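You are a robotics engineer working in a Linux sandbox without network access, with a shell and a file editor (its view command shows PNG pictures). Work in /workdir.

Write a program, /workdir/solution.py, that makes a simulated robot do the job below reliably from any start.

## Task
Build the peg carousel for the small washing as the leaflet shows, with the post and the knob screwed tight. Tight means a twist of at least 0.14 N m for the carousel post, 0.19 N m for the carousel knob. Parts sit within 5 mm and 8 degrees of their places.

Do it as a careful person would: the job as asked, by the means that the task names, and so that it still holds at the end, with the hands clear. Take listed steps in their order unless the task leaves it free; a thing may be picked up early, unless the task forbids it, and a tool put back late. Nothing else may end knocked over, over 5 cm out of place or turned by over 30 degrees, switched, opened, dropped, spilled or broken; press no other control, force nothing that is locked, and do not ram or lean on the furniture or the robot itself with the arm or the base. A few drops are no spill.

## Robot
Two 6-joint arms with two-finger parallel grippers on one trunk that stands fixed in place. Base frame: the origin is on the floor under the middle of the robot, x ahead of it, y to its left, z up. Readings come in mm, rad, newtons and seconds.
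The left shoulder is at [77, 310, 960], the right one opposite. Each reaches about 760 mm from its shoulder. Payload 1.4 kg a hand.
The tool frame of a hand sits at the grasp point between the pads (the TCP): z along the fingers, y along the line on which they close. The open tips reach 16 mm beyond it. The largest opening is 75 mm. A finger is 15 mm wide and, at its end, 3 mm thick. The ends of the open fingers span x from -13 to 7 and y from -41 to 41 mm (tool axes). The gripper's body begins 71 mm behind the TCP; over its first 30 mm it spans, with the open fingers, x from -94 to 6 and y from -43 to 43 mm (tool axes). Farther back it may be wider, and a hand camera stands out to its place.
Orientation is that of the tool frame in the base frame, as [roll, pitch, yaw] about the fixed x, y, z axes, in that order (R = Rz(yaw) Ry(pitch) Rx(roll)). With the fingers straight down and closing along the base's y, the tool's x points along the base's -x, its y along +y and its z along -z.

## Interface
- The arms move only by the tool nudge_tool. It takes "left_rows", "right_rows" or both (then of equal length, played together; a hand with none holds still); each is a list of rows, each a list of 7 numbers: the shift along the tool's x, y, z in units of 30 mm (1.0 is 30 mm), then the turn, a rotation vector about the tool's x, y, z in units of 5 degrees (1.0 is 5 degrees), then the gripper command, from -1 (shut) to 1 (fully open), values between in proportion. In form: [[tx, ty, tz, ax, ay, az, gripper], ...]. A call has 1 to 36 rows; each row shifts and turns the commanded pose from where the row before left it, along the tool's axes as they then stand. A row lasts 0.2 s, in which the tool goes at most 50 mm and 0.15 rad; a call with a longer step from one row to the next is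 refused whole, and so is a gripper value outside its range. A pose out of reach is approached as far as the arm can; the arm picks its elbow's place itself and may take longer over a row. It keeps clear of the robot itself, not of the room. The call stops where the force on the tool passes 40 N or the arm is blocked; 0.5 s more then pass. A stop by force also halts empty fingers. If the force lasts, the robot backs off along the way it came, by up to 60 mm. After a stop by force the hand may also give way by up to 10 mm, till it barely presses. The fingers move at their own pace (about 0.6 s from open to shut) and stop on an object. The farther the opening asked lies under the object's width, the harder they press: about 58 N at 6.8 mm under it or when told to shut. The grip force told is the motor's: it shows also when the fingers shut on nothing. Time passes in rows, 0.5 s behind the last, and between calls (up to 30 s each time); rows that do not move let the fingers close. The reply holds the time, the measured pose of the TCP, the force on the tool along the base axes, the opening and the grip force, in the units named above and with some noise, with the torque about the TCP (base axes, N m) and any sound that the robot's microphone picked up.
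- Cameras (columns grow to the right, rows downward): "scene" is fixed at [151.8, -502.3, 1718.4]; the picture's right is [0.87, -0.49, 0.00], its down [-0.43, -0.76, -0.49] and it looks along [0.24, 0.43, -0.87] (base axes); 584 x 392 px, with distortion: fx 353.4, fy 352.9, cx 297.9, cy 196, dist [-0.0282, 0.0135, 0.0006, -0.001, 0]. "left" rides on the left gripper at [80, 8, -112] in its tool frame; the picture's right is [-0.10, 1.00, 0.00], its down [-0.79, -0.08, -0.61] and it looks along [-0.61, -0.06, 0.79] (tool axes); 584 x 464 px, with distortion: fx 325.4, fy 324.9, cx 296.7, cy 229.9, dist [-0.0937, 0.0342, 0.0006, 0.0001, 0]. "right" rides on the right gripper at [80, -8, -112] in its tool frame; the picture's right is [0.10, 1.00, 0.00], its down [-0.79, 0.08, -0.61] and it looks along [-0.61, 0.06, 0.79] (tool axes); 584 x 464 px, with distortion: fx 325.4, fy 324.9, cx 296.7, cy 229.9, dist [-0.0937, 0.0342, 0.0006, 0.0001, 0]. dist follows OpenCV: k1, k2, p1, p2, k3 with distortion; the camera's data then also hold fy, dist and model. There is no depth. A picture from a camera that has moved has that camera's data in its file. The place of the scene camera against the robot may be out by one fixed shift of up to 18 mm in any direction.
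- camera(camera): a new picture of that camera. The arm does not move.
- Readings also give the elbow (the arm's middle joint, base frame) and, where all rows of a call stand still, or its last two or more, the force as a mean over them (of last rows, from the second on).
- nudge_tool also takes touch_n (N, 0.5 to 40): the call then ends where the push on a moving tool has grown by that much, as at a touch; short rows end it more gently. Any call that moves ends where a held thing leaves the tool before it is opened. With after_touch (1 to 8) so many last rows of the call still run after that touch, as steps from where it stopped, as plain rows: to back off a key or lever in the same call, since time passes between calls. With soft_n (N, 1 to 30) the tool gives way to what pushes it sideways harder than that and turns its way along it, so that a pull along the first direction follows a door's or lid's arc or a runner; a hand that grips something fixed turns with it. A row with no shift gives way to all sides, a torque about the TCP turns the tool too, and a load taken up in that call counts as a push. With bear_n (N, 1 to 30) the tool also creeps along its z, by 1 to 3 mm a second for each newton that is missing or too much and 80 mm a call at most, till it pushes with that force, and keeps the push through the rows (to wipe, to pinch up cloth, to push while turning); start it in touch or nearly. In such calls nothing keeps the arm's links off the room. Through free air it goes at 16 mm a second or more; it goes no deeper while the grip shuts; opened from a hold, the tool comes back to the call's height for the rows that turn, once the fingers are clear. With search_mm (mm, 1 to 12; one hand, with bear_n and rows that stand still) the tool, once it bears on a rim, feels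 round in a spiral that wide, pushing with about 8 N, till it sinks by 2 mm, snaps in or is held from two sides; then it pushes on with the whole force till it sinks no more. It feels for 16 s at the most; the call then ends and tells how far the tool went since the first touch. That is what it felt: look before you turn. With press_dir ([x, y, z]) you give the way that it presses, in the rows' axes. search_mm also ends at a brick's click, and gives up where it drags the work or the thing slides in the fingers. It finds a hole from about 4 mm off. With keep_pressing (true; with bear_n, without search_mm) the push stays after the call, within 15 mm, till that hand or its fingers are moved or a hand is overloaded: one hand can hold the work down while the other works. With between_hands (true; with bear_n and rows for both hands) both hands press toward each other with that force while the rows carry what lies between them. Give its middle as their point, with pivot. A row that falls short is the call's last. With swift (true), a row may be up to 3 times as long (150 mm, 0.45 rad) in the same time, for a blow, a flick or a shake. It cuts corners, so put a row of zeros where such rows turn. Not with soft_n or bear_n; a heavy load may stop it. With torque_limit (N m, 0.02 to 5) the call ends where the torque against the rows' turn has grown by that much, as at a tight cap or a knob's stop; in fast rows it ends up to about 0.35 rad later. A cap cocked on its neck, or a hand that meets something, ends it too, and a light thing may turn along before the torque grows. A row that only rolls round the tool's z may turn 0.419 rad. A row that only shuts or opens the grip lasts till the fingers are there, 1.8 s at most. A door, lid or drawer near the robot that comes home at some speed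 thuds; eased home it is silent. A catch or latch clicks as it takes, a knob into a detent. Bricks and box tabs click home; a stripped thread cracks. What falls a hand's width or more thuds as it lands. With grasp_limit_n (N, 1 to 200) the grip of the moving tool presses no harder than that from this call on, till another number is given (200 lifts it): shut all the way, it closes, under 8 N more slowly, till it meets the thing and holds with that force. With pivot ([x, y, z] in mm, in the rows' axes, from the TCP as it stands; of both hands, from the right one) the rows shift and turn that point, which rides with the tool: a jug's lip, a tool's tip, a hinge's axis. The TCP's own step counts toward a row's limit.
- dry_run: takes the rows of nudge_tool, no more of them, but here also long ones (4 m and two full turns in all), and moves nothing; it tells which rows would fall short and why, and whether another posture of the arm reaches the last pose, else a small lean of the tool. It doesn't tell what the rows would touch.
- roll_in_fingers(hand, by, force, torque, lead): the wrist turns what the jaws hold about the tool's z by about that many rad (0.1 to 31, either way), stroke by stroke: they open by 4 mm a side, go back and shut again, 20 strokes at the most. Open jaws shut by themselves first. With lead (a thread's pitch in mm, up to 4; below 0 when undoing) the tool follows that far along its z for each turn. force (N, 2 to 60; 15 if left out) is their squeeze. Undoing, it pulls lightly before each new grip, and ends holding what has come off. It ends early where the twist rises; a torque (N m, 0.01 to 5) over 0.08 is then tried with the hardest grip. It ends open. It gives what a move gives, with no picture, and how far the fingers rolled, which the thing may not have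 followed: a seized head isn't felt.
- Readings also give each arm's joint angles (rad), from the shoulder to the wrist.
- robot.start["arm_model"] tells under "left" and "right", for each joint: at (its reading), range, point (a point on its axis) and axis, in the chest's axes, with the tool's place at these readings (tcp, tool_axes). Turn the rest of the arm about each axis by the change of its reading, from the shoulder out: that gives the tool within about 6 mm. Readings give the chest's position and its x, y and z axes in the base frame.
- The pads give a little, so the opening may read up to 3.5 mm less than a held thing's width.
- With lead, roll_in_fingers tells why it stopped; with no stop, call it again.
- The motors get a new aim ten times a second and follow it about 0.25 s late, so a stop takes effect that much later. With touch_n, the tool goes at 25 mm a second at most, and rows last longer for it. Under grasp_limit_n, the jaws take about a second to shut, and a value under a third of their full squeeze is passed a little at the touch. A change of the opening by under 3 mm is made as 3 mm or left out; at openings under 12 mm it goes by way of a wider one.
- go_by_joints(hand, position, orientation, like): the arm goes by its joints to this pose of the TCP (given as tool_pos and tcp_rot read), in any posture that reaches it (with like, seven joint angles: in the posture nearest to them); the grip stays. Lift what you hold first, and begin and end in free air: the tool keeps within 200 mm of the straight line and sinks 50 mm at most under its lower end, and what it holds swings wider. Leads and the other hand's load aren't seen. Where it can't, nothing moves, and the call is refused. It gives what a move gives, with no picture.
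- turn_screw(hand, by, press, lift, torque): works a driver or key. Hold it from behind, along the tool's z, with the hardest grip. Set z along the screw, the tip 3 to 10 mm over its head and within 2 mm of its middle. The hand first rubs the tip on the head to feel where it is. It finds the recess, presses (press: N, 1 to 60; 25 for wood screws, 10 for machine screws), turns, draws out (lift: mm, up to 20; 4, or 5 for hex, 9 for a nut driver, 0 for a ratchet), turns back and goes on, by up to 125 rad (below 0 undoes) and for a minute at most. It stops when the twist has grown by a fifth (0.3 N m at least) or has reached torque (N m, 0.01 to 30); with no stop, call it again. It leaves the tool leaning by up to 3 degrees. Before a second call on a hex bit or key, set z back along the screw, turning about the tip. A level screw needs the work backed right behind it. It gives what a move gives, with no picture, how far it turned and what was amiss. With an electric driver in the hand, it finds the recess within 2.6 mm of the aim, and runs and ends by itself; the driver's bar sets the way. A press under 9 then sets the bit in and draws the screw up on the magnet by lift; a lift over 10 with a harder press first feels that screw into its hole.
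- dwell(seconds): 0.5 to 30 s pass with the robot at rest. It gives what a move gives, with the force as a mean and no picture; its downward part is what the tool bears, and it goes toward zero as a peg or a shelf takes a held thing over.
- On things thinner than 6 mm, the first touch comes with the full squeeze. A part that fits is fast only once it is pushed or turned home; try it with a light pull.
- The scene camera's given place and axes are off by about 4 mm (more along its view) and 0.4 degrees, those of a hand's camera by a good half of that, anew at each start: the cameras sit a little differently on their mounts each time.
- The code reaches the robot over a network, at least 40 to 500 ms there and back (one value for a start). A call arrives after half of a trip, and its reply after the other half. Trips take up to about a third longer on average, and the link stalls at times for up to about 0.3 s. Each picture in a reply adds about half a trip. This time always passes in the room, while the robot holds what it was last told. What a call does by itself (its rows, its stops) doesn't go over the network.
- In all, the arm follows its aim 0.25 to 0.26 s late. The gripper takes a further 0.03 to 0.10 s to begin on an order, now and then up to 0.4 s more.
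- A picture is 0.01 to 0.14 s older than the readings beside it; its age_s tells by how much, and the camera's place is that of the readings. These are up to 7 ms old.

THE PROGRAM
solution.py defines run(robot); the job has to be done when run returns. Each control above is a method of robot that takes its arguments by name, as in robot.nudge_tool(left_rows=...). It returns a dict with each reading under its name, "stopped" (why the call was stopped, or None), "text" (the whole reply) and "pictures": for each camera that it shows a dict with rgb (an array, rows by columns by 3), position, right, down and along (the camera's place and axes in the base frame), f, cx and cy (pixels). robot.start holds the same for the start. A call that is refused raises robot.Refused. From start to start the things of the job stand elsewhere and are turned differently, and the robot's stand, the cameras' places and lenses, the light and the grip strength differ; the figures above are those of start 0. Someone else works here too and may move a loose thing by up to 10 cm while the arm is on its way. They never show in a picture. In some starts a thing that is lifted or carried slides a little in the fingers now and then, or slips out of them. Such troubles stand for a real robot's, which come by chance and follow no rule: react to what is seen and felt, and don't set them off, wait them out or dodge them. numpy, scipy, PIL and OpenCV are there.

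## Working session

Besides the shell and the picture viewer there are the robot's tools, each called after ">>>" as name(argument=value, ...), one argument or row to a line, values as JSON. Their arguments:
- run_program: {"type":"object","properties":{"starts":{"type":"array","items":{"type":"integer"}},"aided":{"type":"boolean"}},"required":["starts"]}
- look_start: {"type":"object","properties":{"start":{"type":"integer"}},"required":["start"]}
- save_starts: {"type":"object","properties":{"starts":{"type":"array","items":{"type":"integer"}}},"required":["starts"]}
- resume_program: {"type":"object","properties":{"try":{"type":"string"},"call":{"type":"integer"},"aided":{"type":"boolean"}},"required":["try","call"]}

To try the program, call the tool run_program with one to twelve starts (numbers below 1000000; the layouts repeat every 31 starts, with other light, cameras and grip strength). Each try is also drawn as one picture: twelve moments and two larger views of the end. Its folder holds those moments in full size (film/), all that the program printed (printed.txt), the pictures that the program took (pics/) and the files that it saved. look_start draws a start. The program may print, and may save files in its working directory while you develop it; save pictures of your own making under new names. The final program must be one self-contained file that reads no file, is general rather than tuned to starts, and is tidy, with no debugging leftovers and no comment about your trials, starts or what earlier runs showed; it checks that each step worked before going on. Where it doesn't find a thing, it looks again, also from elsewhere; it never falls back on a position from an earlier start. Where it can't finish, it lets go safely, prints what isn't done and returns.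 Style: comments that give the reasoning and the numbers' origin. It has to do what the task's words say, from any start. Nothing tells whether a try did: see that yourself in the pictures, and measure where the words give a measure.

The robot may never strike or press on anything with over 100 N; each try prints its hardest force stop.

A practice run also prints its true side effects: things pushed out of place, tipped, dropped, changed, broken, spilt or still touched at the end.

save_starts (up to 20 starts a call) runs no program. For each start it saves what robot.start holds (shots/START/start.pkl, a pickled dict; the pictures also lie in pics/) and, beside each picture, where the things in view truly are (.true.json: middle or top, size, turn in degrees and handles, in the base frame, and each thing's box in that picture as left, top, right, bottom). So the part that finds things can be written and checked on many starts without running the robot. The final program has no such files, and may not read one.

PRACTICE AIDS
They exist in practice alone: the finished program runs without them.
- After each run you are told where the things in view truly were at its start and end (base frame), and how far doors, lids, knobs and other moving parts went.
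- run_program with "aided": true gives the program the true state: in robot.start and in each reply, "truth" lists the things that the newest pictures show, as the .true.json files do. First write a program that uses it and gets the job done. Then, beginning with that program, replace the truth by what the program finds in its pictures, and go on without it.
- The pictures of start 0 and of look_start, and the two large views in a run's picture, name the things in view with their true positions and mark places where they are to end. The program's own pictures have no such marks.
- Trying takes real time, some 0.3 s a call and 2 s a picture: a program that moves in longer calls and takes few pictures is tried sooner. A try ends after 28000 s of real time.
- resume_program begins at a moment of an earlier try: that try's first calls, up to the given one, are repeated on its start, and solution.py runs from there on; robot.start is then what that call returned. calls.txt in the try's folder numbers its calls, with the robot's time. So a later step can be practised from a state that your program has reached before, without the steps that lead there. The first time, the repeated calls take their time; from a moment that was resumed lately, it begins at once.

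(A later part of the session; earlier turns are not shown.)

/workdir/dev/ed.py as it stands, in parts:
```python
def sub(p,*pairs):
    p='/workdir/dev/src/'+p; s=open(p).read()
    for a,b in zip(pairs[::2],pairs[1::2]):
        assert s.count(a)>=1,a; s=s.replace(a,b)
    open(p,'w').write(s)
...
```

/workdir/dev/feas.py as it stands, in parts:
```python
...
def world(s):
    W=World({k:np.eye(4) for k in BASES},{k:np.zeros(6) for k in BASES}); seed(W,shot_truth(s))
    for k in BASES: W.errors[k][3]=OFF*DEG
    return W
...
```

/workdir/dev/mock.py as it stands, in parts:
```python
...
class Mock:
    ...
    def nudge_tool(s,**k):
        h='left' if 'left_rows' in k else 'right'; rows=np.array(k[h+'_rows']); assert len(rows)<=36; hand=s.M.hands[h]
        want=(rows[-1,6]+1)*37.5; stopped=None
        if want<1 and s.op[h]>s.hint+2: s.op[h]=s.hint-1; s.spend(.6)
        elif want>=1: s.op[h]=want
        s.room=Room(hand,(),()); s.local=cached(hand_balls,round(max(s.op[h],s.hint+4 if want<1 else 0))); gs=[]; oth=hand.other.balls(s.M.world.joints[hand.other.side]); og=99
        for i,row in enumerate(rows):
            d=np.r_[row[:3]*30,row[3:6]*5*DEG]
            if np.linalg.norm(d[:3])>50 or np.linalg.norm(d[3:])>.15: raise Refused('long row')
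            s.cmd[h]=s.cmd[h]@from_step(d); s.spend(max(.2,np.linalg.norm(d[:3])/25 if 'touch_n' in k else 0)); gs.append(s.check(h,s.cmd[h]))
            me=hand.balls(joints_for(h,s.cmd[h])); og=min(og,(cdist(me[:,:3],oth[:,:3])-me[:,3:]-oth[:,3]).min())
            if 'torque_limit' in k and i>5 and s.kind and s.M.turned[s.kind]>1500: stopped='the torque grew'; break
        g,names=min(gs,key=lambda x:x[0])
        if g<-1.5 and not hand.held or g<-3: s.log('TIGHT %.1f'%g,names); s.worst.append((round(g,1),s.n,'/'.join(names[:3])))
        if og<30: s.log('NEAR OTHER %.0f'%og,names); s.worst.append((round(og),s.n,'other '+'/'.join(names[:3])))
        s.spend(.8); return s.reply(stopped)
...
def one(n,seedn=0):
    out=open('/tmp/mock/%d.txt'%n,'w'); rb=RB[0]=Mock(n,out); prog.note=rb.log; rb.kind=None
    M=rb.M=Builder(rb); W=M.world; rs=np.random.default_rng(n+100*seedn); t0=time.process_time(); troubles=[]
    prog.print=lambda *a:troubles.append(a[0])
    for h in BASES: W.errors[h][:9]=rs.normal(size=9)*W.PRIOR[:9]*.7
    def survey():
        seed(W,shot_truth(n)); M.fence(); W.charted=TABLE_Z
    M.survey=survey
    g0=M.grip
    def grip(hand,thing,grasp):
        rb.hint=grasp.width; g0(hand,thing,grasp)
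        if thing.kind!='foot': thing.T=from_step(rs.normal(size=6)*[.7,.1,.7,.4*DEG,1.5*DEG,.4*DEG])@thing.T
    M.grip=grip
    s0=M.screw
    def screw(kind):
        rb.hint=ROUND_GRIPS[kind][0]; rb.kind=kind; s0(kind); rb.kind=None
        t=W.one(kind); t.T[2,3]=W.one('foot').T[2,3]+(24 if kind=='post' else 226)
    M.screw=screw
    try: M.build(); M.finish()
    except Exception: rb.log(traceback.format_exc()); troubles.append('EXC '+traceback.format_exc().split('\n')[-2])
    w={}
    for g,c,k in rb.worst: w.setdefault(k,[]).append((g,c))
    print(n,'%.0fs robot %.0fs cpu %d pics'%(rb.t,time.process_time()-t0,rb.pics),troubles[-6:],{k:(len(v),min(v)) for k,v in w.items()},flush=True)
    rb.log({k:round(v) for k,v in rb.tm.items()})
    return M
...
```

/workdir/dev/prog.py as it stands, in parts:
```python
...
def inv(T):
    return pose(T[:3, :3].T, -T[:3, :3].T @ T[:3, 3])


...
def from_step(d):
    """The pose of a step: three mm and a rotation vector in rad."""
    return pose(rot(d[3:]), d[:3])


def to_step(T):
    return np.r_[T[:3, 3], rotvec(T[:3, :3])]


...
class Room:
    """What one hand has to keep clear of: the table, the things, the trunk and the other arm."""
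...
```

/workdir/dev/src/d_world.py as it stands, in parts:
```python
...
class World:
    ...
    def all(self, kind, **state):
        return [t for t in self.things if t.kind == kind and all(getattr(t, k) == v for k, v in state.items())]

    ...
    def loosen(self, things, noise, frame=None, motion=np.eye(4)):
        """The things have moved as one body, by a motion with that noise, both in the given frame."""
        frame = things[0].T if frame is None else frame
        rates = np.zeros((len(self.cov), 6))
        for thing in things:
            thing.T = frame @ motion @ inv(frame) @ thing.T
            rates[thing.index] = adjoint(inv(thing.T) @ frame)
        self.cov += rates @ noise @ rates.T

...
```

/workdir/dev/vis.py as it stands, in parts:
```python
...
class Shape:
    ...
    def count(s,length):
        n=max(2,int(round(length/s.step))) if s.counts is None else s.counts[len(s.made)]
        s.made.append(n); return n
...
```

```bash
cd /workdir/dev; grep -v "^\[.*\] \(hover\|pushed\|probe\|in hand\|carried\|after\|height\)" /tmp/mock/0.txt | cut -c1-150 | awk 'NR<75 || /=====|plan|spin|TROUBLE|TIGHT|strokes|OUT/' | uniq | head -170
```

```text
[0 0s] ===== placing the foot
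[0 0s] foot [521. 179.] [382.74  68.69] 416.1 529.73 95
[0 0s] plan 16.46 left foot grasp 10 spin 0
[3 6s] look left foot:263
[6 9s] look left foot:251
[14 22s] look left foot:273
[14 22s] ===== fitting the dish
[14 22s] plan 21.69 right dish grasp 0 spin 0
[18 34s] look right dish:324
[21 37s] look right dish:314
[25 43s] look right 
[26 47s] view [ 0.53 -0.66 -0.53]
[28 54s] look left foot:178 dish:289
[29 55s] look right foot:136 dish:273
[32 58s] look left foot:178 dish:311
[33 59s] look right foot:140 dish:273
[36 62s] look right foot:138 dish:273
[40 66s] look left foot:198 dish:211
[43 69s] look left dish:333 foot:191
[44 70s] look right dish:311 foot:156
[44 70s] ===== fitting the post
[44 70s] plan 45.94 right post grasp 40 spin 0
[46 76s] look right post:149
[49 79s] look right post:154
[53 86s] look right 
[54 88s] view [ 0.58 -0.72 -0.37]
[56 94s] look left foot:197 dish:329 post:120
[57 95s] look right foot:0 dish:0 post:118
[59 106s] view [-0.34 -0.86 -0.37]
[62 110s] look left foot:195 dish:321 post:126
[63 110s] look right foot:0 dish:0 post:118
[66 114s] look left foot:194 dish:321 post:128
[67 115s] look right foot:0 dish:0 post:118
[71 119s] look left foot:178 dish:315 post:136
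[72 125s] start thread 88
[74 132s] OUT OF RANGE right [ 1.04  0.79  0.77  1.52 -0.72 -1.25]
[76 133s] look right post:132 foot:0 dish:11
[76 133s] ===== tightening the post
[76 133s] strokes left 5 53.77 -126.23
[79 147s] look left dish:258 post:236
[82 153s] TIGHT -2.5 ['set_opening', 'screw', 'screw']
[83 161s] TIGHT -2.5 ['stroke', 'screw', 'screw']
[84 163s] TIGHT -2.5 ['stroke', 'screw', 'screw']
[85 164s] stroke 181.6 False False [0.03, 0.01, -0.01] [-0.1, 0.1, -0.1]
[87 166s] look left dish:241 post:235
[88 173s] TIGHT -2.5 ['set_opening', 'screw', 'screw']
[89 181s] TIGHT -2.5 ['stroke', 'screw', 'screw']
[90 183s] TIGHT -2.5 ['stroke', 'screw', 'screw']
[91 184s] stroke 363.2 False False [0.03, 0.01, -0.01] [-0.1, 0.1, -0.1]
[93 186s] look left dish:240 post:235
[94 193s] TIGHT -2.5 ['set_opening', 'screw', 'screw']
[95 201s] TIGHT -2.5 ['stroke', 'screw', 'screw']
[96 203s] TIGHT -2.5 ['stroke', 'screw', 'screw']
[97 204s] stroke 544.8 False False [0.03, 0.01, -0.01] [-0.1, 0.1, -0.1]
[99 206s] look left dish:241 post:235
[100 213s] TIGHT -2.5 ['set_opening', 'screw', 'screw']
[101 221s] TIGHT -2.5 ['stroke', 'screw', 'screw']
[102 223s] TIGHT -2.5 ['stroke', 'screw', 'screw']
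[103 224s] stroke 726.4 False False [0.03, 0.01, -0.01] [-0.1, 0.1, -0.1]
[105 226s] look left dish:239 post:235
[106 233s] TIGHT -2.5 ['set_opening', 'screw', 'screw']
[107 241s] TIGHT -2.5 ['stroke', 'screw', 'screw']
[108 243s] TIGHT -2.5 ['stroke', 'screw', 'screw']
[109 244s] stroke 908.0 False False [0.03, 0.01, -0.01] [-0.1, 0.1, -0.1]
[111 246s] look left dish:237 post:235
[112 253s] TIGHT -2.5 ['set_opening', 'screw', 'screw']
[113 261s] TIGHT -2.5 ['stroke', 'screw', 'screw']
[114 263s] TIGHT -2.5 ['stroke', 'screw', 'screw']
[115 264s] stroke 1089.6 False False [0.03, 0.01, -0.01] [-0.1, 0.1, -0.1]
[117 265s] look left dish:237 post:235
[118 273s] TIGHT -2.5 ['set_opening', 'screw', 'screw']
[119 281s] TIGHT -2.5 ['stroke', 'screw', 'screw']
[120 283s] TIGHT -2.5 ['stroke', 'screw', 'screw']
[121 283s] stroke 1271.2 False False [0.03, 0.01, -0.01] [-0.1, 0.1, -0.1]
[124 293s] TIGHT -2.5 ['set_opening', 'screw', 'screw']
[125 301s] TIGHT -2.5 ['stroke', 'screw', 'screw']
[126 303s] TIGHT -2.5 ['stroke', 'screw', 'screw']
[130 312s] TIGHT -2.5 ['set_opening', 'screw', 'screw']
[131 320s] TIGHT -2.5 ['stroke', 'screw', 'screw']
[132 322s] TIGHT -2.5 ['stroke', 'screw', 'screw']
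[136 332s] TIGHT -2.5 ['set_opening', 'screw', 'screw']
[137 335s] TIGHT -2.5 ['stroke', 'screw', 'screw']
[142 342s] TIGHT -1.9 ['set_opening', 'screw', 'screw']
[143 343s] TIGHT -1.5 ['screw', 'screw']
[144 345s] TIGHT -1.8 ['stroke', 'screw', 'screw']
[150 356s] ===== fitting the hub
[150 356s] plan 48.47 left hub grasp 40 spin 0
[177 403s] ===== fitting the arm
[177 403s] plan 35.85 left arm grasp 7.0 spin 0
[207 451s] ===== fitting the arm
[207 451s] plan 37.94 left arm grasp 7.0 spin 0
[237 499s] ===== fitting the arm
[237 499s] plan 79.1 left arm grasp 7.0 spin 70
[237 499s] spin 70 70.0 left
[249 521s] plan 35.1 left arm grasp 7.0 spin 0
[279 568s] ===== fitting the arm
[279 568s] plan 76.63 left arm grasp 17.0 spin 0
[309 611s] ===== fitting the arm
[309 611s] plan 81.3 left arm grasp 7.0 spin 60
[309 611s] spin 60 60.0 left
[321 633s] plan 39.3 left arm grasp 7.0 spin 0
[351 681s] ===== fitting the arm
[351 681s] plan 117.73 left arm grasp 37.0 spin 60
[351 681s] spin 60 60.0 left
[363 701s] plan 75.73 left arm grasp 37.0 spin 0
[394 751s] ===== fitting the disc
[394 751s] plan 38.96 right disc grasp 30 spin 0
[424 796s] ===== fitting the knob
[424 796s] plan 38.24 left knob grasp 30 spin 0
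[454 852s] ===== tightening the knob
[454 852s] strokes left 30 35.77 -108.23
[488 961s] TIGHT -38.0 ['stroke', 'screw', 'screw']
[489 962s] TIGHT -36.4 ['set_opening', 'screw', 'screw']
[490 970s] TIGHT -38.0 ['stroke', 'screw', 'screw']
[491 971s] TIGHT -31.7 ['set_opening', 'screw', 'screw']
[493 977s] TIGHT -45.0 ['stroke', 'screw', 'screw']
[494 979s] TIGHT -45.0 ['set_opening', 'screw', 'screw']
[495 986s] TIGHT -45.0 ['stroke', 'screw', 'screw']
[496 987s] TIGHT -42.8 ['set_opening', 'screw', 'screw']
[498 994s] TIGHT -45.0 ['stroke', 'screw', 'screw']
[499 995s] TIGHT -45.0 ['set_opening', 'screw', 'screw']
[500 1003s] TIGHT -45.0 ['stroke', 'screw', 'screw']
[501 1004s] TIGHT -45.0 ['set_opening', 'screw', 'screw']
[503 1006s] TROUBLE the carousel isn't where it was
[503 1007s] TIGHT -45.0 ['slide', 'recover']
[510 1022s] ===== tightening the knob
[510 1022s] TROUBLE no hand can turn the knob
[510 1023s] TIGHT -45.0 ['slide', 'recover']
[511 1025s] TIGHT -45.0 ['slide', 'recover']
[512 1026s] ===== tightening the knob
[512 1026s] TROUBLE no hand can turn the knob
[512 1027s] TIGHT -45.0 ['slide', 'recover']
[513 1029s] TIGHT -45.0 ['slide', 'recover']
[514 1030s] ===== tightening the knob
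[514 1030s] TROUBLE no hand can turn the knob
[514 1030s] ===== tightening the knob
[514 1030s] TROUBLE no hand can turn the knob
[514 1030s] ===== tightening the knob
[514 1030s] TROUBLE no hand can turn the knob
[514 1030s] ===== tightening the knob
[514 1030s] TROUBLE no hand can turn the knob
[514 1030s] ===== tightening the knob
[514 1030s] TROUBLE no hand can turn the knob
```

```bash
cd /workdir/dev; awk '/tightening the knob/{f=1} f' /tmp/mock/0.txt | head -50 | cut -c1-130
```

```text
[454 852s] ===== tightening the knob
[454 852s] strokes left 30 35.77 -108.23
[456 857s] look left dish:0 hub:98 disc:193 knob:119
[461 872s] stroke 145.1 False False [0.03, 0.01, -0.01] [-0.1, 0.1, -0.1]
[463 873s] look left dish:35 hub:156 disc:189 knob:109
[463 873s] height [384.3   62.35 986.53]
[466 888s] stroke 290.2 False False [0.03, 0.01, -0.01] [-0.1, 0.1, -0.1]
[468 890s] look left dish:35 hub:126 disc:178 knob:90
[468 890s] height [384.3   62.35 986.  ]
[471 905s] stroke 435.3 False False [0.03, 0.01, -0.01] [-0.1, 0.1, -0.1]
[473 906s] look left dish:36 hub:114 disc:164 knob:57
[473 906s] height [384.3   62.35 985.21]
[476 921s] stroke 580.4 False False [0.03, 0.01, -0.01] [-0.1, 0.1, -0.1]
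[478 923s] look left dish:34 hub:56 disc:135 knob:30
[478 923s] height [384.3   62.35 983.64]
[481 938s] stroke 725.5 False False [0.03, 0.01, -0.01] [-0.1, 0.1, -0.1]
[483 939s] look left dish:18 hub:34 disc:88 knob:18
[483 939s] height [384.3   62.35 979.8 ]
[486 954s] stroke 870.6 False False [0.03, 0.01, -0.01] [-0.1, 0.1, -0.1]
[488 956s] look left dish:15 hub:0 disc:37 knob:12
[488 956s] height [384.3   62.35 969.4 ]
[488 961s] TIGHT -38.0 ['stroke', 'screw', 'screw']
[489 962s] TIGHT -36.4 ['set_opening', 'screw', 'screw']
[490 970s] TIGHT -38.0 ['stroke', 'screw', 'screw']
[491 971s] stroke 1015.7 False False [0.03, 0.01, -0.01] [-0.1, 0.1, -0.1]
[491 971s] TIGHT -31.7 ['set_opening', 'screw', 'screw']
[493 972s] look left dish:31 hub:0 disc:10 knob:5
[493 972s] height [384.3   62.35 941.68]
[493 977s] TIGHT -45.0 ['stroke', 'screw', 'screw']
[494 979s] TIGHT -45.0 ['set_opening', 'screw', 'screw']
[495 986s] TIGHT -45.0 ['stroke', 'screw', 'screw']
[496 987s] stroke 1160.8 False False [0.03, 0.01, -0.01] [-0.1, 0.1, -0.1]
[496 987s] TIGHT -42.8 ['set_opening', 'screw', 'screw']
[498 989s] look left dish:0 hub:0 disc:15 knob:0
[498 989s] height [384.3   62.35 878.62]
[498 994s] TIGHT -45.0 ['stroke', 'screw', 'screw']
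[499 995s] TIGHT -45.0 ['set_opening', 'screw', 'screw']
[500 1003s] TIGHT -45.0 ['stroke', 'screw', 'screw']
[501 1004s] stroke 1305.9 False False [0.03, 0.01, -0.01] [-0.1, 0.1, -0.1]
[501 1004s] TIGHT -45.0 ['set_opening', 'screw', 'screw']
[503 1006s] look left dish:0 hub:0 disc:0 knob:0
[503 1006s] TROUBLE the carousel isn't where it was
[503 1007s] TIGHT -45.0 ['slide', 'recover']
[506 1013s] look right dish:0
[506 1013s] look right dish:0 hub:0
[508 1017s] look right dish:0
[508 1017s] look right dish:0 hub:0
[510 1022s] look right dish:0
[510 1022s] look right dish:12 hub:0
[510 1022s] look right dish:73 hub:0 arm:0 arm:0 arm:0 arm:0 arm:0 arm:0
```

```bash
cd /workdir/dev; python3 - <<'EOF'
from ed import *
sub('src/d_world.py','''            thing.T = frame @ motion @ inv(frame) @ thing.T
''','''            thing.T = from_step(to_step(frame @ motion @ inv(frame) @ thing.T))  # the detour keeps rounding errors from growing
''')
s=open('mock.py').read()
s=s.replace("s.room=Room(hand,(),());","s.room=Room(hand,s.M.world.all(s.kind) if s.kind else (),());").replace("(round(g,1),","(round(float(g),1),")
open('mock.py','w').write(s)
EOF
cat ed.py; python3 build.py; (python3 mock.py 0 2 4 6 8 & python3 mock.py 1 3 5 7 9; wait) 2>&1 | cut -c1-600
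```

```text
def sub(p,*pairs):
    p='/workdir/dev/src/'+p; s=open(p).read()
    for a,b in zip(pairs[::2],pairs[1::2]):
        assert s.count(a)>=1,a; s=s.replace(a,b)
    open(p,'w').write(s)
def cut(p,a,b,new):
    p='/workdir/dev/src/'+p; s=open(p).read(); i=s.index(a); j=s.index(b,i) if b else len(s)
    open(p,'w').write(s[:i]+new+s[j:])
0 1030s robot 65s cpu 162 pics ['tightening the knob: no hand can turn the knob', 'tightening the knob: no hand can turn the knob', 'tightening the knob: no hand can turn the knob', 'tightening the knob: no hand can turn the knob', 'tightening the knob: no hand can turn the knob', 'Not done: tightening the knob and all after it.'] {'range': (1, (-99, 74)), 'set_opening/screw/screw': (17, (np.float64(-45.0), 494)), 'stroke/screw/screw': (26, (np.float64(-45.0), 493)), 'screw/screw': (1, (np.float64(-1.5), 143)), 'slide/recover': (5, (np.float64(-45.0), 503))}
1 1011s robot 66s cpu 166 pics ['tightening the knob: no hand can turn the knob', 'tightening the knob: no hand can turn the knob', 'tightening the knob: no hand can turn the knob', 'tightening the knob: no hand can turn the knob', 'tightening the knob: no hand can turn the knob', 'Not done: tightening the knob and all after it.'] {'set_opening/screw/screw': (15, (np.float64(-45.0), 514)), 'stroke/screw/screw': (24, (np.float64(-45.0), 513)), 'screw/screw': (1, (np.float64(-1.5), 143)), 'range': (4, (-99, 147)), 'slide/recover': (2, (np.float64(-45.0), 518))}
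numpy/linalg/_linalg.py:2828: RuntimeWarning: overflow encountered in multiply
  s = (x.conj() * x).real
/workdir/dev/prog.py:89: RuntimeWarning: overflow encountered in matmul
  A[:3, 3:] = skew(T[:3, 3]) @ T[:3, :3]
/workdir/dev/prog.py:862: RuntimeWarning: invalid value encountered in matmul
  self.cov += rates @ noise @ rates.T
/workdir/dev/prog.py:57: RuntimeWarning: overflow encountered in matmul
  return pose(T[:3, :3].T, -T[:3, :3].T @ T[:3, 3])
/workdir/dev/prog.py:861: RuntimeWarning: overflow encountered in matmul
  rates[thing.index] = adjoint(inv(thing.T) @ frame)
/workdir/dev/prog.py:861: RuntimeWarning: invalid value encountered in matmul
  rates[thing.index] = adjoint(inv(thing.T) @ frame)
/workdir/dev/prog.py:89: RuntimeWarning: invalid value encountered in matmul
  A[:3, 3:] = skew(T[:3, 3]) @ T[:3, :3]
/workdir/dev/prog.py:862: RuntimeWarning: overflow encountered in matmul
  self.cov += rates @ noise @ rates.T
/workdir/dev/prog.py:891: RuntimeWarning: invalid value encountered in matmul
  rates = self.place_rates(thing) - adjoint(inv(mount @ T)) @ self.tool_rates(side)
/workdir/dev/prog.py:892: RuntimeWarning: invalid value encountered in matmul
  return T, rates - adjoint(inv(T)) @ self.unit(self.index[side][self.SEAT])
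/workdir/dev/prog.py:477: RuntimeWarning: overflow encountered in multiply
  r = np.minimum(x * x + y * y, 3)
/workdir/dev/prog.py:481: RuntimeWarning: overflow encountered in multiply
  [x * g + 2 * p1 * x * y + p2 * (r + 2 * x * x), y * g + p1 * (r + 2 * y * y) + 2 * p2 * x * y], -1)
/workdir/dev/prog.py:481: RuntimeWarning: invalid value encountered in add
  [x * g + 2 * p1 * x * y + p2 * (r + 2 * x * x), y * g + p1 * (r + 2 * y * y) + 2 * p2 * x * y], -1)
/workdir/dev/prog.py:506: RuntimeWarning: invalid value encountered in subtract
  t = (self.pixels(X + 0.1 * tangents) - u) * 10
/workdir/dev/prog.py:61: RuntimeWarning: overflow encountered in matmul
  return np.asarray(points, float) @ T[:3, :3].T + T[:3, 3]
/workdir/dev/prog.py:314: RuntimeWarning: invalid value encountered in divide
  ray, end = ray / length[:, None], length - slack
/workdir/dev/prog.py:61: RuntimeWarning: invalid value encountered in add
  return np.asarray(points, float) @ T[:3, :3].T + T[:3, 3]
/workdir/dev/prog.py:312: RuntimeWarning: invalid value encountered in subtract
  ray = points - eye
/workdir/dev/prog.py:508: RuntimeWarning: invalid value encountered in divide
  return u, np.stack([-t[..., 1], t[..., 0]], -1) / length[..., None], length
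/workdir/dev/prog.py:860: RuntimeWarning: overflow encountered in matmul
  thing.T = frame @ motion @ inv(frame) @ thing.T
/workdir/dev/prog.py:860: RuntimeWarning: invalid value encountered in matmul
  thing.T = frame @ motion @ inv(frame) @ thing.T
/workdir/dev/prog.py:890: RuntimeWarning: invalid value encountered in matmul
  T = inv(self.tool(side) @ mount) @ self.place(thing)
/workdir/dev/prog.py:898: RuntimeWarning: invalid value encountered in matmul
  + [(t.shape, back @ self.place(t)) for t in self.things if t not in but and t.kind != "leaflet"])
/workdir/dev/prog.py:61: RuntimeWarning: invalid value encountered in matmul
  return np.asarray(points, float) @ T[:3, :3].T + T[:3, 3]
/workdir/dev/prog.py:586: RuntimeWarning: invalid value encountered in matmul
  u, _, length = picture.edge_pixels(X, tangents @ T[:3, :3].T)
/workdir/dev/prog.py:987: RuntimeWarning: invalid value encountered in matmul
  X = np.concatenate([apply(T @ thing.T, thing.shape.core) for T in frames])
3 1053s robot 44s cpu 174 pics ['tightening the knob: no hand can turn the knob', 'tightening the knob: no hand can turn the knob', 'tightening the knob: no hand can turn the knob', 'tightening the knob: no hand can turn the knob', 'tightening the knob: no hand can turn the knob', 'Not done: tightening the knob and all after it.'] {'set_opening/screw/screw': (14, (np.float64(-11.7), 519)), 'stroke/screw/screw': (25, (np.float64(-14.0), 520))}
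2 1297s robot 56s cpu 217 pics ["fitting the peg: the peg sits so in the fingers that it can't be brought in", "fitting the peg: the peg sits so in the fingers that it can't be brought in", "fitting the peg: the peg sits so in the fingers that it can't be brought in", "fitting the peg: the peg sits so in the fingers that it can't be brought in", "fitting the peg: the peg sits so in the fingers that it can't be brought in", 'Not done: fitting the peg and all after it.'] {'set_opening/screw/screw': (10, (np.float64(-1.9), 80)), 'stroke/screw/screw': (19, (np.float64(-2.0), 82)), 'range': (1, (-9
5 974s robot 60s cpu 152 pics ['tightening the knob: no hand can turn the knob', 'tightening the knob: no hand can turn the knob', 'tightening the knob: no hand can turn the knob', 'tightening the knob: no hand can turn the knob', 'tightening the knob: no hand can turn the knob', 'Not done: tightening the knob and all after it.'] {'set_opening/screw/screw': (18, (np.float64(-45.0), 468)), 'stroke/screw/screw': (28, (np.float64(-45.0), 462)), 'screw/screw': (1, (np.float64(-1.9), 139)), 'slide/recover': (6, (np.float64(-45.0), 478))}
/workdir/dev/prog.py:89: RuntimeWarning: overflow encountered in matmul
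  A[:3, 3:] = skew(T[:3, 3]) @ T[:3, :3]
/workdir/dev/prog.py:57: RuntimeWarning: overflow encountered in matmul
  return pose(T[:3, :3].T, -T[:3, :3].T @ T[:3, 3])
/workdir/dev/prog.py:861: RuntimeWarning: invalid value encountered in matmul
  rates[thing.index] = adjoint(inv(thing.T) @ frame)
/workdir/dev/prog.py:89: RuntimeWarning: invalid value encountered in matmul
  A[:3, 3:] = skew(T[:3, 3]) @ T[:3, :3]
/workdir/dev/prog.py:862: RuntimeWarning: invalid value encountered in matmul
  self.cov += rates @ noise @ rates.T
numpy/linalg/_linalg.py:2828: RuntimeWarning: overflow encountered in multiply
  s = (x.conj() * x).real
/workdir/dev/prog.py:891: RuntimeWarning: invalid value encountered in matmul
  rates = self.place_rates(thing) - adjoint(inv(mount @ T)) @ self.tool_rates(side)
/workdir/dev/prog.py:892: RuntimeWarning: invalid value encountered in matmul
  return T, rates - adjoint(inv(T)) @ self.unit(self.index[side][self.SEAT])
/workdir/dev/prog.py:477: RuntimeWarning: overflow encountered in multiply
  r = np.minimum(x * x + y * y, 3)
/workdir/dev/prog.py:481: RuntimeWarning: overflow encountered in multiply
  [x * g + 2 * p1 * x * y + p2 * (r + 2 * x * x), y * g + p1 * (r + 2 * y * y) + 2 * p2 * x * y], -1)
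/workdir/dev/prog.py:481: RuntimeWarning: invalid value encountered in add
  [x * g + 2 * p1 * x * y + p2 * (r + 2 * x * x), y * g + p1 * (r + 2 * y * y) + 2 * p2 * x * y], -1)
/workdir/dev/prog.py:61: RuntimeWarning: overflow encountered in matmul
  return np.asarray(points, float) @ T[:3, :3].T + T[:3, 3]
/workdir/dev/prog.py:314: RuntimeWarning: invalid value encountered in divide
  ray, end = ray / length[:, None], length - slack
/workdir/dev/prog.py:61: RuntimeWarning: invalid value encountered in add
  return np.asarray(points, float) @ T[:3, :3].T + T[:3, 3]
/workdir/dev/prog.py:506: RuntimeWarning: invalid value encountered in subtract
  t = (self.pixels(X + 0.1 * tangents) - u) * 10
/workdir/dev/prog.py:1012: RuntimeWarning: overflow encountered in matmul
  spins = [hub @ at(yaw=angle) @ inv(hub) for angle in range(-180, 180, 2)]
/workdir/dev/prog.py:984: RuntimeWarning: invalid value encountered in matmul
  frames = inv(self.tool(side) @ self.mount(side)) @ np.array(motions)
/workdir/dev/prog.py:987: RuntimeWarning: invalid value encountered in matmul
  X = np.concatenate([apply(T @ thing.T, thing.shape.core) for T in frames])
/workdir/dev/prog.py:61: RuntimeWarning: invalid value encountered in matmul
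  return np.asarray(points, float) @ T[:3, :3].T + T[:3, 3]
/workdir/dev/prog.py:860: RuntimeWarning: invalid value encountered in matmul
  thing.T = frame @ motion @ inv(frame) @ thing.T
4 1161s robot 67s cpu 188 pics ['tightening the knob: no hand can turn the knob', 'tightening the knob: no hand can turn the knob', 'tightening the knob: no hand can turn the knob', 'tightening the knob: no hand can turn the knob', 'tightening the knob: no hand can turn the knob', 'Not done: tightening the knob and all after it.'] {'set_opening/screw/screw': (16, (np.float64(-45.0), 486)), 'stroke/screw/screw': (26, (np.float64(-45.0), 485)), 'screw/screw': (1, (np.float64(-1.9), 139)), 'slide/enter/run': (1, (np.float64(-3.2), 260)), 'set_opening/let_go/mount': (1, (np.float64(-2.6), 262)), '
/workdir/dev/prog.py:1012: RuntimeWarning: overflow encountered in matmul
  spins = [hub @ at(yaw=angle) @ inv(hub) for angle in range(-180, 180, 2)]
/workdir/dev/prog.py:984: RuntimeWarning: invalid value encountered in matmul
  frames = inv(self.tool(side) @ self.mount(side)) @ np.array(motions)
/workdir/dev/prog.py:987: RuntimeWarning: overflow encountered in matmul
  X = np.concatenate([apply(T @ thing.T, thing.shape.core) for T in frames])
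/workdir/dev/prog.py:57: RuntimeWarning: invalid value encountered in matmul
  return pose(T[:3, :3].T, -T[:3, :3].T @ T[:3, 3])
7 1070s robot 48s cpu 169 pics ['tightening the knob: no hand can turn the knob', 'tightening the knob: no hand can turn the knob', 'tightening the knob: no hand can turn the knob', 'tightening the knob: no hand can turn the knob', 'tightening the knob: no hand can turn the knob', 'Not done: tightening the knob and all after it.'] {'range': (1, (-99, 74)), 'set_opening/screw/screw': (11, (np.float64(-2.5), 82)), 'stroke/screw/screw': (20, (np.float64(-2.5), 83)), 'screw/screw': (1, (np.float64(-1.5), 143))}
6 1214s robot 59s cpu 205 pics ['fitting the peg: no peg is to be found where a hand can take it', 'fitting the peg: no peg is to be found where a hand can take it', 'fitting the peg: no peg is to be found where a hand can take it', 'fitting the peg: no peg is to be found where a hand can take it', 'fitting the peg: no peg is to be found where a hand can take it', 'Not done: fitting the peg and all after it.'] {'stroke/screw/screw': (11, (np.float64(-2.2), 80)), 'screw/screw': (1, (np.float64(-1.9), 140))}
9 832s robot 45s cpu 150 pics ['tightening the knob: there is no clear way for the hand', 'tightening the knob: there is no clear way for the hand', 'tightening the knob: there is no clear way for the hand', 'tightening the knob: there is no clear way for the hand', 'tightening the knob: there is no clear way for the hand', 'Not done: tightening the knob and all after it.'] {}
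8 1081s robot 86s cpu 175 pics ['tightening the knob: no hand can turn the knob', 'tightening the knob: no hand can turn the knob', 'tightening the knob: no hand can turn the knob', 'tightening the knob: no hand can turn the knob', 'tightening the knob: no hand can turn the knob', 'Not done: tightening the knob and all after it.'] {}Traceback (most recent call last):
  File "<stdin>", line 2, in <module>
  File "/workdir/dev/ed.py", line 2, in sub
    p='/workdir/dev/src/'+p; s=open(p).read()
                               ~~~~^^^
FileNotFoundError: [Errno 2] No such file or directory: '/workdir/dev/src/src/d_world.py'
```

```bash
cd /workdir/dev; set -e; python3 - <<'EOF'
from ed import *
sub('d_world.py','''            thing.T = frame @ motion @ inv(frame) @ thing.T
''','''            thing.T = from_step(to_step(frame @ motion @ inv(frame) @ thing.T))  # the detour keeps rounding errors from growing
''')
s=open('mock.py').read()
s=s.replace("s.room=Room(hand,(),());","s.room=Room(hand,s.M.world.all(s.kind) if s.kind else (),());").replace("(round(g,1),","(round(float(g),1),")
s=s.replace("troubles[-6:],","[(t[:60],troubles.count(t)) for t in dict.fromkeys(troubles) if 'built' not in t],")
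open('mock.py','w').write(s)
EOF
python3 build.py; (python3 mock.py 0 2 4 6 8 & python3 mock.py 1 3 5 7 9; wait) 2>&1 | cut -c1-420 | head -20
```

```text
0 1442s robot 75s cpu 238 pics [('fitting the peg: there is no clear way for the hand', 3)] {'range': (1, (-99, 74))}
1 1480s robot 78s cpu 253 pics [('fitting the peg: there is no clear way for the hand', 1), ('fitting the peg: no peg is to be found where a hand can take', 2)] {'range': (4, (-99, 147))}
2 1297s robot 59s cpu 217 pics [('fitting the peg: there is no clear way for the hand', 2), ("fitting the peg: the peg sits so in the fingers that it can'", 7), ('Not done: fitting the peg and all after it.', 1)] {'range': (1, (-99, 460)), 'slide/take/fetch': (1, (-3.1, 605)), 'slide/recover': (1, (-3.5, 608))}
3 1487s robot 74s cpu 256 pics [("fitting the peg: the peg sits so in the fingers that it can'", 2), ('fitting the peg: there is no clear way for the hand', 4), ('fitting the peg: no peg is to be found where a hand can take', 7), ('Not done: fitting the peg and all after it.', 1)] {}
4 2129s robot 95s cpu 408 pics [("fitting the peg: the peg doesn't go in", 5), ("fitting the peg: the peg sits so in the fingers that it can'", 4), ('fitting the peg: no peg is to be found where a hand can take', 2), ('fitting the peg: there is no clear way for the hand', 6), ('Not done: fitting the peg and all after it.', 1)] {'slide/enter/run': (1, (-3.2, 260)), 'set_opening/let_go/mount': (1, (-2.6, 262))}
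5 1445s robot 89s cpu 254 pics [('fitting the peg: there is no clear way for the hand', 10), ('fitting the peg: no peg is to be found where a hand can take', 4)] {'slide/recover': (2, (-3.9, 640))}
6 1399s robot 73s cpu 234 pics [('fitting the peg: there is no clear way for the hand', 6), ("fitting the peg: the peg doesn't go in", 2), ('Not done: fitting the peg and all after it.', 1)] {'arrive/approach/grip': (1, (-2.7, 544))}
7 2645s robot 94s cpu 574 pics [('fitting the peg: there is no clear way for the hand', 5), ("fitting the peg: the peg doesn't go in", 10), ('Not done: fitting the peg and all after it.', 1)] {'range': (1, (-99, 74)), 'travel/go/carry_in': (1, (-7.3, 959))}
8 1421s robot 68s cpu 239 pics [('fitting the peg: there is no clear way for the hand', 7), ('fitting the peg: no peg is to be found where a hand can take', 2)] {}
9 832s robot 40s cpu 150 pics [('tightening the knob: there is no clear way for the hand', 8), ('Not done: tightening the knob and all after it.', 1)] {}
```

```bash
cd /workdir/dev; awk '/fitting the peg/{f=1} f' /tmp/mock/0.txt | grep -v "hover\|in hand\|carried" | head -70 | cut -c1-130; echo; awk '/fitting the peg/{f=1} f' /tmp/mock/7.txt | grep -B24 -m1 "doesn't go in" | cut -c1-130;  awk '/fitting the knob/{f=1} f' /tmp/mock/9.txt | head -34 | cut -c1-130
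```

```text
[528 1064s] ===== fitting the peg
[528 1064s] plan 34.5 left peg grasp 20 spin 0
[530 1072s] look left peg:92
[533 1075s] look left peg:92
[537 1081s] look left 
[537 1081s] view None
[539 1089s] look left arm:178 peg:122
[542 1092s] look left arm:175 peg:122
[545 1095s] look left arm:170 peg:122
[549 1100s] look left arm:169 peg:105
[549 1100s] probe [-0. -0. 43.] [-0.1, 0.1, -0.1]
[551 1103s] look left arm:143 peg:98
[551 1103s] pushed [-0.05 -0.05 -1.88] [-0.1, 0.1, -0.1]
[554 1107s] look left peg:114 arm:144
[554 1107s] after True [0. 0. 0. 0. 0. 0.]
[554 1107s] ===== fitting the peg
[554 1107s] plan 36.64 right peg grasp 30 spin 0
[556 1111s] look right peg:138
[559 1114s] look right peg:138
[563 1120s] look right 
[564 1123s] view [ 0.2  -0.86 -0.47]
[566 1128s] look left arm:134 peg:103
[567 1129s] look right arm:185 peg:128
[570 1133s] look left arm:124 peg:102
[571 1133s] look right arm:179 peg:128
[574 1137s] look right arm:174 peg:128
[578 1141s] look left arm:124 peg:85
[578 1141s] probe [ 0.  0. 43.] [0.6, -0.2, 0.0]
[580 1145s] look left arm:84 peg:40
[580 1145s] pushed [-0.16  0.17 -3.01] [0.6, -0.2, 0.0]
[583 1148s] look left peg:91 arm:93
[584 1149s] look right peg:114 arm:151
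[584 1149s] after True [ 0.  0.  0. -0. -0. -0.]
[584 1149s] ===== fitting the peg
[584 1149s] plan 39.52 right peg grasp 20 spin 0
[587 1160s] look right peg:96
[590 1163s] look right peg:95
[594 1169s] look right 
[595 1173s] view [ 0.31 -0.93 -0.21]
[597 1179s] look left arm:184 peg:95
[598 1180s] look right arm:126 peg:124
[601 1183s] look left arm:184 peg:95
[602 1184s] look right arm:120 peg:124
[605 1188s] look right arm:113 peg:124
[609 1192s] look left arm:166 peg:74
[609 1192s] probe [ 0.02  0.03 43.  ] [0.6, -0.2, 0.0]
[611 1196s] look left arm:128 peg:77
[611 1196s] pushed [ 0.83  0.43 -4.64] [0.6, -0.2, 0.0]
[614 1199s] look left peg:119 arm:145
[615 1200s] look right peg:108 arm:131
[615 1200s] after True [0. 0. 0. 0. 0. 0.]
[615 1200s] ===== fitting the peg
[615 1200s] plan 40.46 right peg grasp 30 spin 0
[617 1208s] look right peg:97
[620 1211s] look right peg:97
[624 1217s] look right 
[624 1217s] view None
[626 1229s] view None
[627 1230s] look right arm:172 peg:100
[630 1233s] look right arm:165 peg:100
[633 1236s] look right arm:166 peg:100
[637 1240s] look right arm:166 peg:87
[637 1240s] probe [ 0.13  0.01 42.99] [0.6, -0.2, 0.0]
[639 1244s] look right arm:134 peg:78
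[639 1244s] pushed [ 0.42  0.19 -1.53] [0.6, -0.2, 0.0]
[642 1247s] look right peg:114 arm:143
[642 1247s] after True [ 0.  0.  0. -0. -0. -0.]
[642 1247s] ===== fitting the peg
[642 1247s] plan 67.38 left peg grasp 40 spin 0
[643 1252s] TROUBLE there is no clear way for the hand

[662 1268s] pushed [-0.41  3.69  0.52] [-0.2, -0.3, 0.3]
[663 1271s] view [ 0.75 -0.47 -0.47]
[666 1274s] look left arm:113 peg:103
[667 1275s] look right arm:98 peg:123
[667 1275s] hover [ 0.19 -1.3  53.  ]
[671 1279s] look left arm:122 peg:90
[671 1279s] probe [-0.24  3.92 45.28] [-0.2, -0.3, 0.3]
[673 1283s] look left arm:33 peg:83
[673 1283s] pushed [-0.2   3.69  0.52] [-0.2, -0.3, 0.3]
[677 1290s] look left arm:113 peg:103
[678 1291s] look right arm:98 peg:123
[678 1291s] hover [ 0.29 -1.3  53.  ]
[682 1295s] look left arm:122 peg:90
[682 1295s] probe [-0.14  3.92 45.28] [-0.2, -0.3, 0.3]
[684 1299s] look left arm:33 peg:83
[684 1299s] pushed [-0.1   3.69  0.53] [-0.2, -0.3, 0.3]
[685 1302s] view [ 0.75 -0.47 -0.47]
[688 1305s] look left arm:113 peg:103
[689 1306s] look right arm:98 peg:123
[689 1306s] hover [ 0.34 -1.3  53.  ]
[693 1310s] look left arm:122 peg:90
[693 1310s] probe [-0.09  3.92 45.28] [-0.2, -0.3, 0.3]
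[695 1314s] look left arm:33 peg:83
[695 1314s] pushed [-0.05  3.69  0.53] [-0.2, -0.3, 0.3]
[696 1317s] TROUBLE the peg doesn't go in
[402 750s] ===== fitting the knob
[402 750s] plan 36.37 left knob grasp 30 spin 0
[404 757s] look left knob:119
[407 760s] look left knob:118
[411 766s] look left 
[411 766s] in hand [ 1.98 -7.   -2.79 -2.47 -0.68  1.83]
[412 768s] view [-0.01  0.98 -0.21]
[414 775s] look right post:92 foot:0 dish:60 hub:190 disc:238 knob:47
[415 776s] look left post:33 foot:0 dish:0 hub:88 disc:245 knob:106
[415 776s] carried [ 0. -0. 22.]
[418 779s] look right post:86 foot:0 dish:60 hub:190 disc:238 knob:47
[419 780s] look left post:19 foot:0 dish:0 hub:127 disc:211 knob:106
[419 780s] hover [0.46 2.19 5.84]
[422 783s] look left post:15 foot:0 dish:0 hub:136 disc:205 knob:106
[422 783s] hover [0. 0. 5.]
[426 788s] look right post:78 foot:0 dish:60 hub:190 disc:218 knob:49
[426 788s] pushed [ 0.   0.  -1.5] [0.7, 0.7, 0.5]
[427 793s] start thread 92
[431 802s] look left knob:116 post:0 foot:0 dish:1 hub:112 disc:197
[431 802s] after True [ 0.  0.  0.  0.  0. -0.]
[431 802s] ===== tightening the knob
[431 802s] strokes left 0 63.45 -116.55
[431 802s] TROUBLE there is no clear way for the hand
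[433 808s] look left dish:320
[433 808s] look left dish:256 hub:233 arm:15 arm:0 arm:59 arm:140 arm:195 arm:153
[433 808s] ===== tightening the knob
[433 808s] strokes left 0 63.45 -116.55
[433 808s] TROUBLE there is no clear way for the hand
[435 811s] look left dish:107
[435 811s] look left dish:134 hub:203 arm:177 arm:83 arm:96 arm:174 arm:87 arm:181
[435 811s] ===== tightening the knob
[435 811s] strokes left 0 63.45 -116.55
[435 811s] TROUBLE there is no clear way for the hand
[437 814s] look left dish:264
```

```bash
cd /workdir/dev; sed -n 120,232p src/b_shapes.py
```

```text
        hidden = np.zeros(len(points), bool)
        with np.errstate(all="ignore"):
            for planes in self.hulls:
                rate = ray @ planes[:, :3].T
                t = (planes[:, 3] - 0.03 - planes[:, :3] @ eye) / rate
                entry, leave = np.where(rate < 0, t, 0).max(1), np.where(rate >= 0, t, 1e9).min(1)
                hidden |= (entry < leave) & (entry < end)
            for r0, z0, r1, z1 in self.cones:
                if z0 == z1:
                    t = (z0 - eye[2]) / ray[:, 2]
                    r = np.hypot(eye[0] + t * ray[:, 0], eye[1] + t * ray[:, 1])
                    hidden |= (t > 0) & (t < end) & (r > min(r0, r1)) & (r < max(r0, r1))
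                    continue
                k = (r1 - r0) / (z1 - z0)
                r = r0 + k * (eye[2] - z0)
                a = ray[:, 0] ** 2 + ray[:, 1] ** 2 - (k * ray[:, 2]) ** 2
                b = ray[:, :2] @ eye[:2] - r * k * ray[:, 2]
                root = np.sqrt(b * b - a * (eye[0] ** 2 + eye[1] ** 2 - r * r))
                for t in ((-b - root) / a, (-b + root) / a):
                    z = eye[2] + t * ray[:, 2]
                    hidden |= (t > 0) & (t < end) & (z > min(z0, z1)) & (z < max(z0, z1))
        return hidden

    def beyond(self, points, gap):
        """Whether all points are that far outside the body's bounds."""
        return (np.maximum(self.low - points, points - self.high).max(1) > gap).all()

    def distance(self, points):
        """How far each point is from the body; 0 within it."""
        d = np.full(len(points), 1e9)
        for T, half in self.boxes:
            d = np.minimum(d, np.linalg.norm(np.maximum(np.abs(apply(T, points)) - half, 0), axis=1))
        if len(self.cones):
            p = np.c_[np.hypot(points[:, 0], points[:, 1]), points[:, 2]][:, None] - self.cones[:, :2]
            side = self.cones[:, 2:] - self.cones[:, :2]
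            t = np.clip((p * side).sum(2) / (side * side).sum(1), 0, 1)
            with np.errstate(all="ignore"):
                s = p[..., 1] / side[:, 1]
                inside = ((s >= 0) & (s < 1) & (s * side[:, 0] > p[..., 0])).sum(1) % 2 == 1
            d = np.minimum(d, np.where(inside, 0, np.linalg.norm(p - t[..., None] * side, axis=2).min(1)))
        return d


# The kit's measures, taken from close pictures of its parts. Each part's origin is under its middle.
TABLE_Z, TRAY_Z = 755.0, 761.0
SOCKETS = [at(yaw=60 * k) @ at(31) for k in range(6)]  # on the hub
TENON_X, EYE_X = -55.5, 52.8  # along an arm
PEG_HOLDERS = [at(x, y) for y in (-124.2, -62.2, -0.2) for x in (-95, -33)]  # from their tray's middle
POST_HOLDER = at(85, 116)
ARM_RESTS = [at(6, y) for y in range(-134, 87, 44)]


def make_shapes():
    foot = Shape("pale", 3.5).turned(
        [(0, 0), (75, 0), (75, 16), (71, 20), (8.5, 20), (8.5, 23.7), (3.1, 23.7), (3.1, 32), (0, 32)], faint=(1,))
    dish = Shape("teal", 3.5).turned([(10, 0), (56, 0), (66, 22), (62.9, 22), (53.9, 3.9), (10, 3.9), (10, 0)], (6,))
    post = Shape("pale").turned([(0, 0), (11, 0), (11, 11.5), (11, 150), (7, 150), (7, 200.6), (5.5, 202), (3.8, 202),
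                                 (3.8, 209), (3, 210), (0, 210)], faint=(4, 6, 7, 8))
    hub = Shape("pale").turned([(7.5, 0), (44, 0), (44, 4), (12, 4), (12, 47.8), (7.5, 47.8), (7.5, 0)], (0, 3, 6))
    for T in SOCKETS:
        hub.socket(T, 16.1, 11.1, 2.65, 4, 25.9, lower_edges=False)
    arm = Shape("teal").box(-63, -48.5, -4.85, 4.85, 0, 34).box(-63, 42.5, -4.85, 4.85, 22.6, 34)
    arm.socket(at(EYE_X), 14.6, 11.6, 2.95, 20.4, 34).rect(-63, 42.5, 9.7, 34, sides=(0, 2, 3))
    arm.rect(-48.5, 42.5, 9.7, 22.6, sides=(0, 2)).rect(-63, -48.5, 9.7, 0)
    arm.uprights([-63], 9.7, 0, 34).uprights([-48.5], 9.7, 0, 22.6)
    disc = Shape("pale").turned([(12.7, 0), (41, 0), (41, 3), (18, 3), (18, 13.8), (12.7, 13.8), (12.7, 0)], (6,))
    knob = Shape("teal", 2).turned([(0, 0), (17, 0), (17, 17), (12.1, 21.7), (0, 21.7)])
    peg = Shape("yellow", 2).turned([(0, 50), (10.5, 50), (10.5, 61), (8, 64), (0, 64)], faint=(2,))
    peg.box(-6.5, 6.5, -4.9, 4.9, 0, 50).uprights((-6.5, 6.5), 9.8, 0, 48).rect(-6.5, 6.5, 9.8, 0)
    peg_tray, arm_tray = Shape(None, 3), Shape(None, 3)
    for tray in (peg_tray, arm_tray):
        for s in (-1, 1):
            tray.box(*sorted((s * 127, s * 134)), -169, 169, -6, 10).box(-134, 134, *sorted((s * 162, s * 169)), -6, 10)
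        tray.box(-134, 134, -169, 169, -6, -1)
    for T in PEG_HOLDERS:
        peg_tray.socket(T, 15.2, 11.8, 2.7, 0, 23.8)
    peg_tray.socket(POST_HOLDER, 24.1, 24.1, 2.55, 0, 40)
    for T in ARM_RESTS:
        T = T @ at(EYE_X)
        arm_tray.box(-10, 10, -9.8, 9.8, 0, 20.4, T).rect(-10, 10, 19.6, 20.4, T).uprights((-10, 10), 19.6, 0, 20, T)
    kit = {"foot": foot.cored((30, 18), (60, 18)), "dish": dish.cored((30, 2), (48, 2)), "post": post.cored([(0, 0, 10), (0, 0, 195)]),
           "hub": hub.cored((10, 44), (18, 2)), "arm": arm.cored([(-55, 0, 28), (40, 0, 28)], [(-55, 0, 5), (-55, 0, 20)]),
           "disc": disc.cored((30, 2)), "knob": knob.cored((8, 13)), "peg": peg.cored((7, 52), [(-4, 0, 4), (-4, 0, 44)], [(4, 0, 4), (4, 0, 44)]),
           "peg tray": peg_tray, "arm tray": arm_tray,
           "leaflet": Shape().box(0, 10, -250, 250, 0, 330, turn(y=15)).rect(0, 10, 500, 0)}
    return {kind: shape.finished() for kind, shape in kit.items()}


SHAPES = make_shapes()
SLEEVE = Shape().box(-9, 9, -9, 9, -1, 24)  # stands for a peg's holder before the tray is found

# A finger's cross-sections as the cameras show them: z, x from, x to and thickness, in tool axes.
FINGER = [(16, -7, 6, 3.5), (0, -20, 6.5, 6), (-12, -32, 7, 7.8), (-30, -55, 7.6, 14), (-47, -100, 8.2, 20.5),
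          (-64, -102, 10, 26)]


def hand_outline(opening):
    """The gripper, a little enlarged, as that which hides things from its own camera."""
    hand = Shape().box(-100, 13, -opening / 2 - 31, opening / 2 + 31, -135, -60)
    for s, (a, b) in itertools.product((-1, 1), zip(FINGER, FINGER[1:])):
        hand.hull([(x, s * (opening / 2 + y), z) for z, x0, x1, thick in (a, b) for x in (x0, x1) for y in (0, thick)], 1.2)
    return hand


def finger_edges(opening):
    """The fingers' straight edges; where they show tells how the camera sits on the hand."""
    fingers = Shape(None, 2.2)
    for s in (-1, 1):
        for a, b in (((6, 3.5, 14), (6.3, 7.3, -9)), ((7.1, 9.05, -17), (8.1, 20.4, -47)), ((6, 0, 15.7), (6, 3, 15.7)),
                     ((-9.7, 0.4, 12), (-29.9, 1.5, -8)), ((5.4, 0.4, 12), (8.3, 1.5, -40))):
            fingers.line(*[(x, s * (opening / 2 + y), z) for x, y, z in (a, b)])
    return fingers
```

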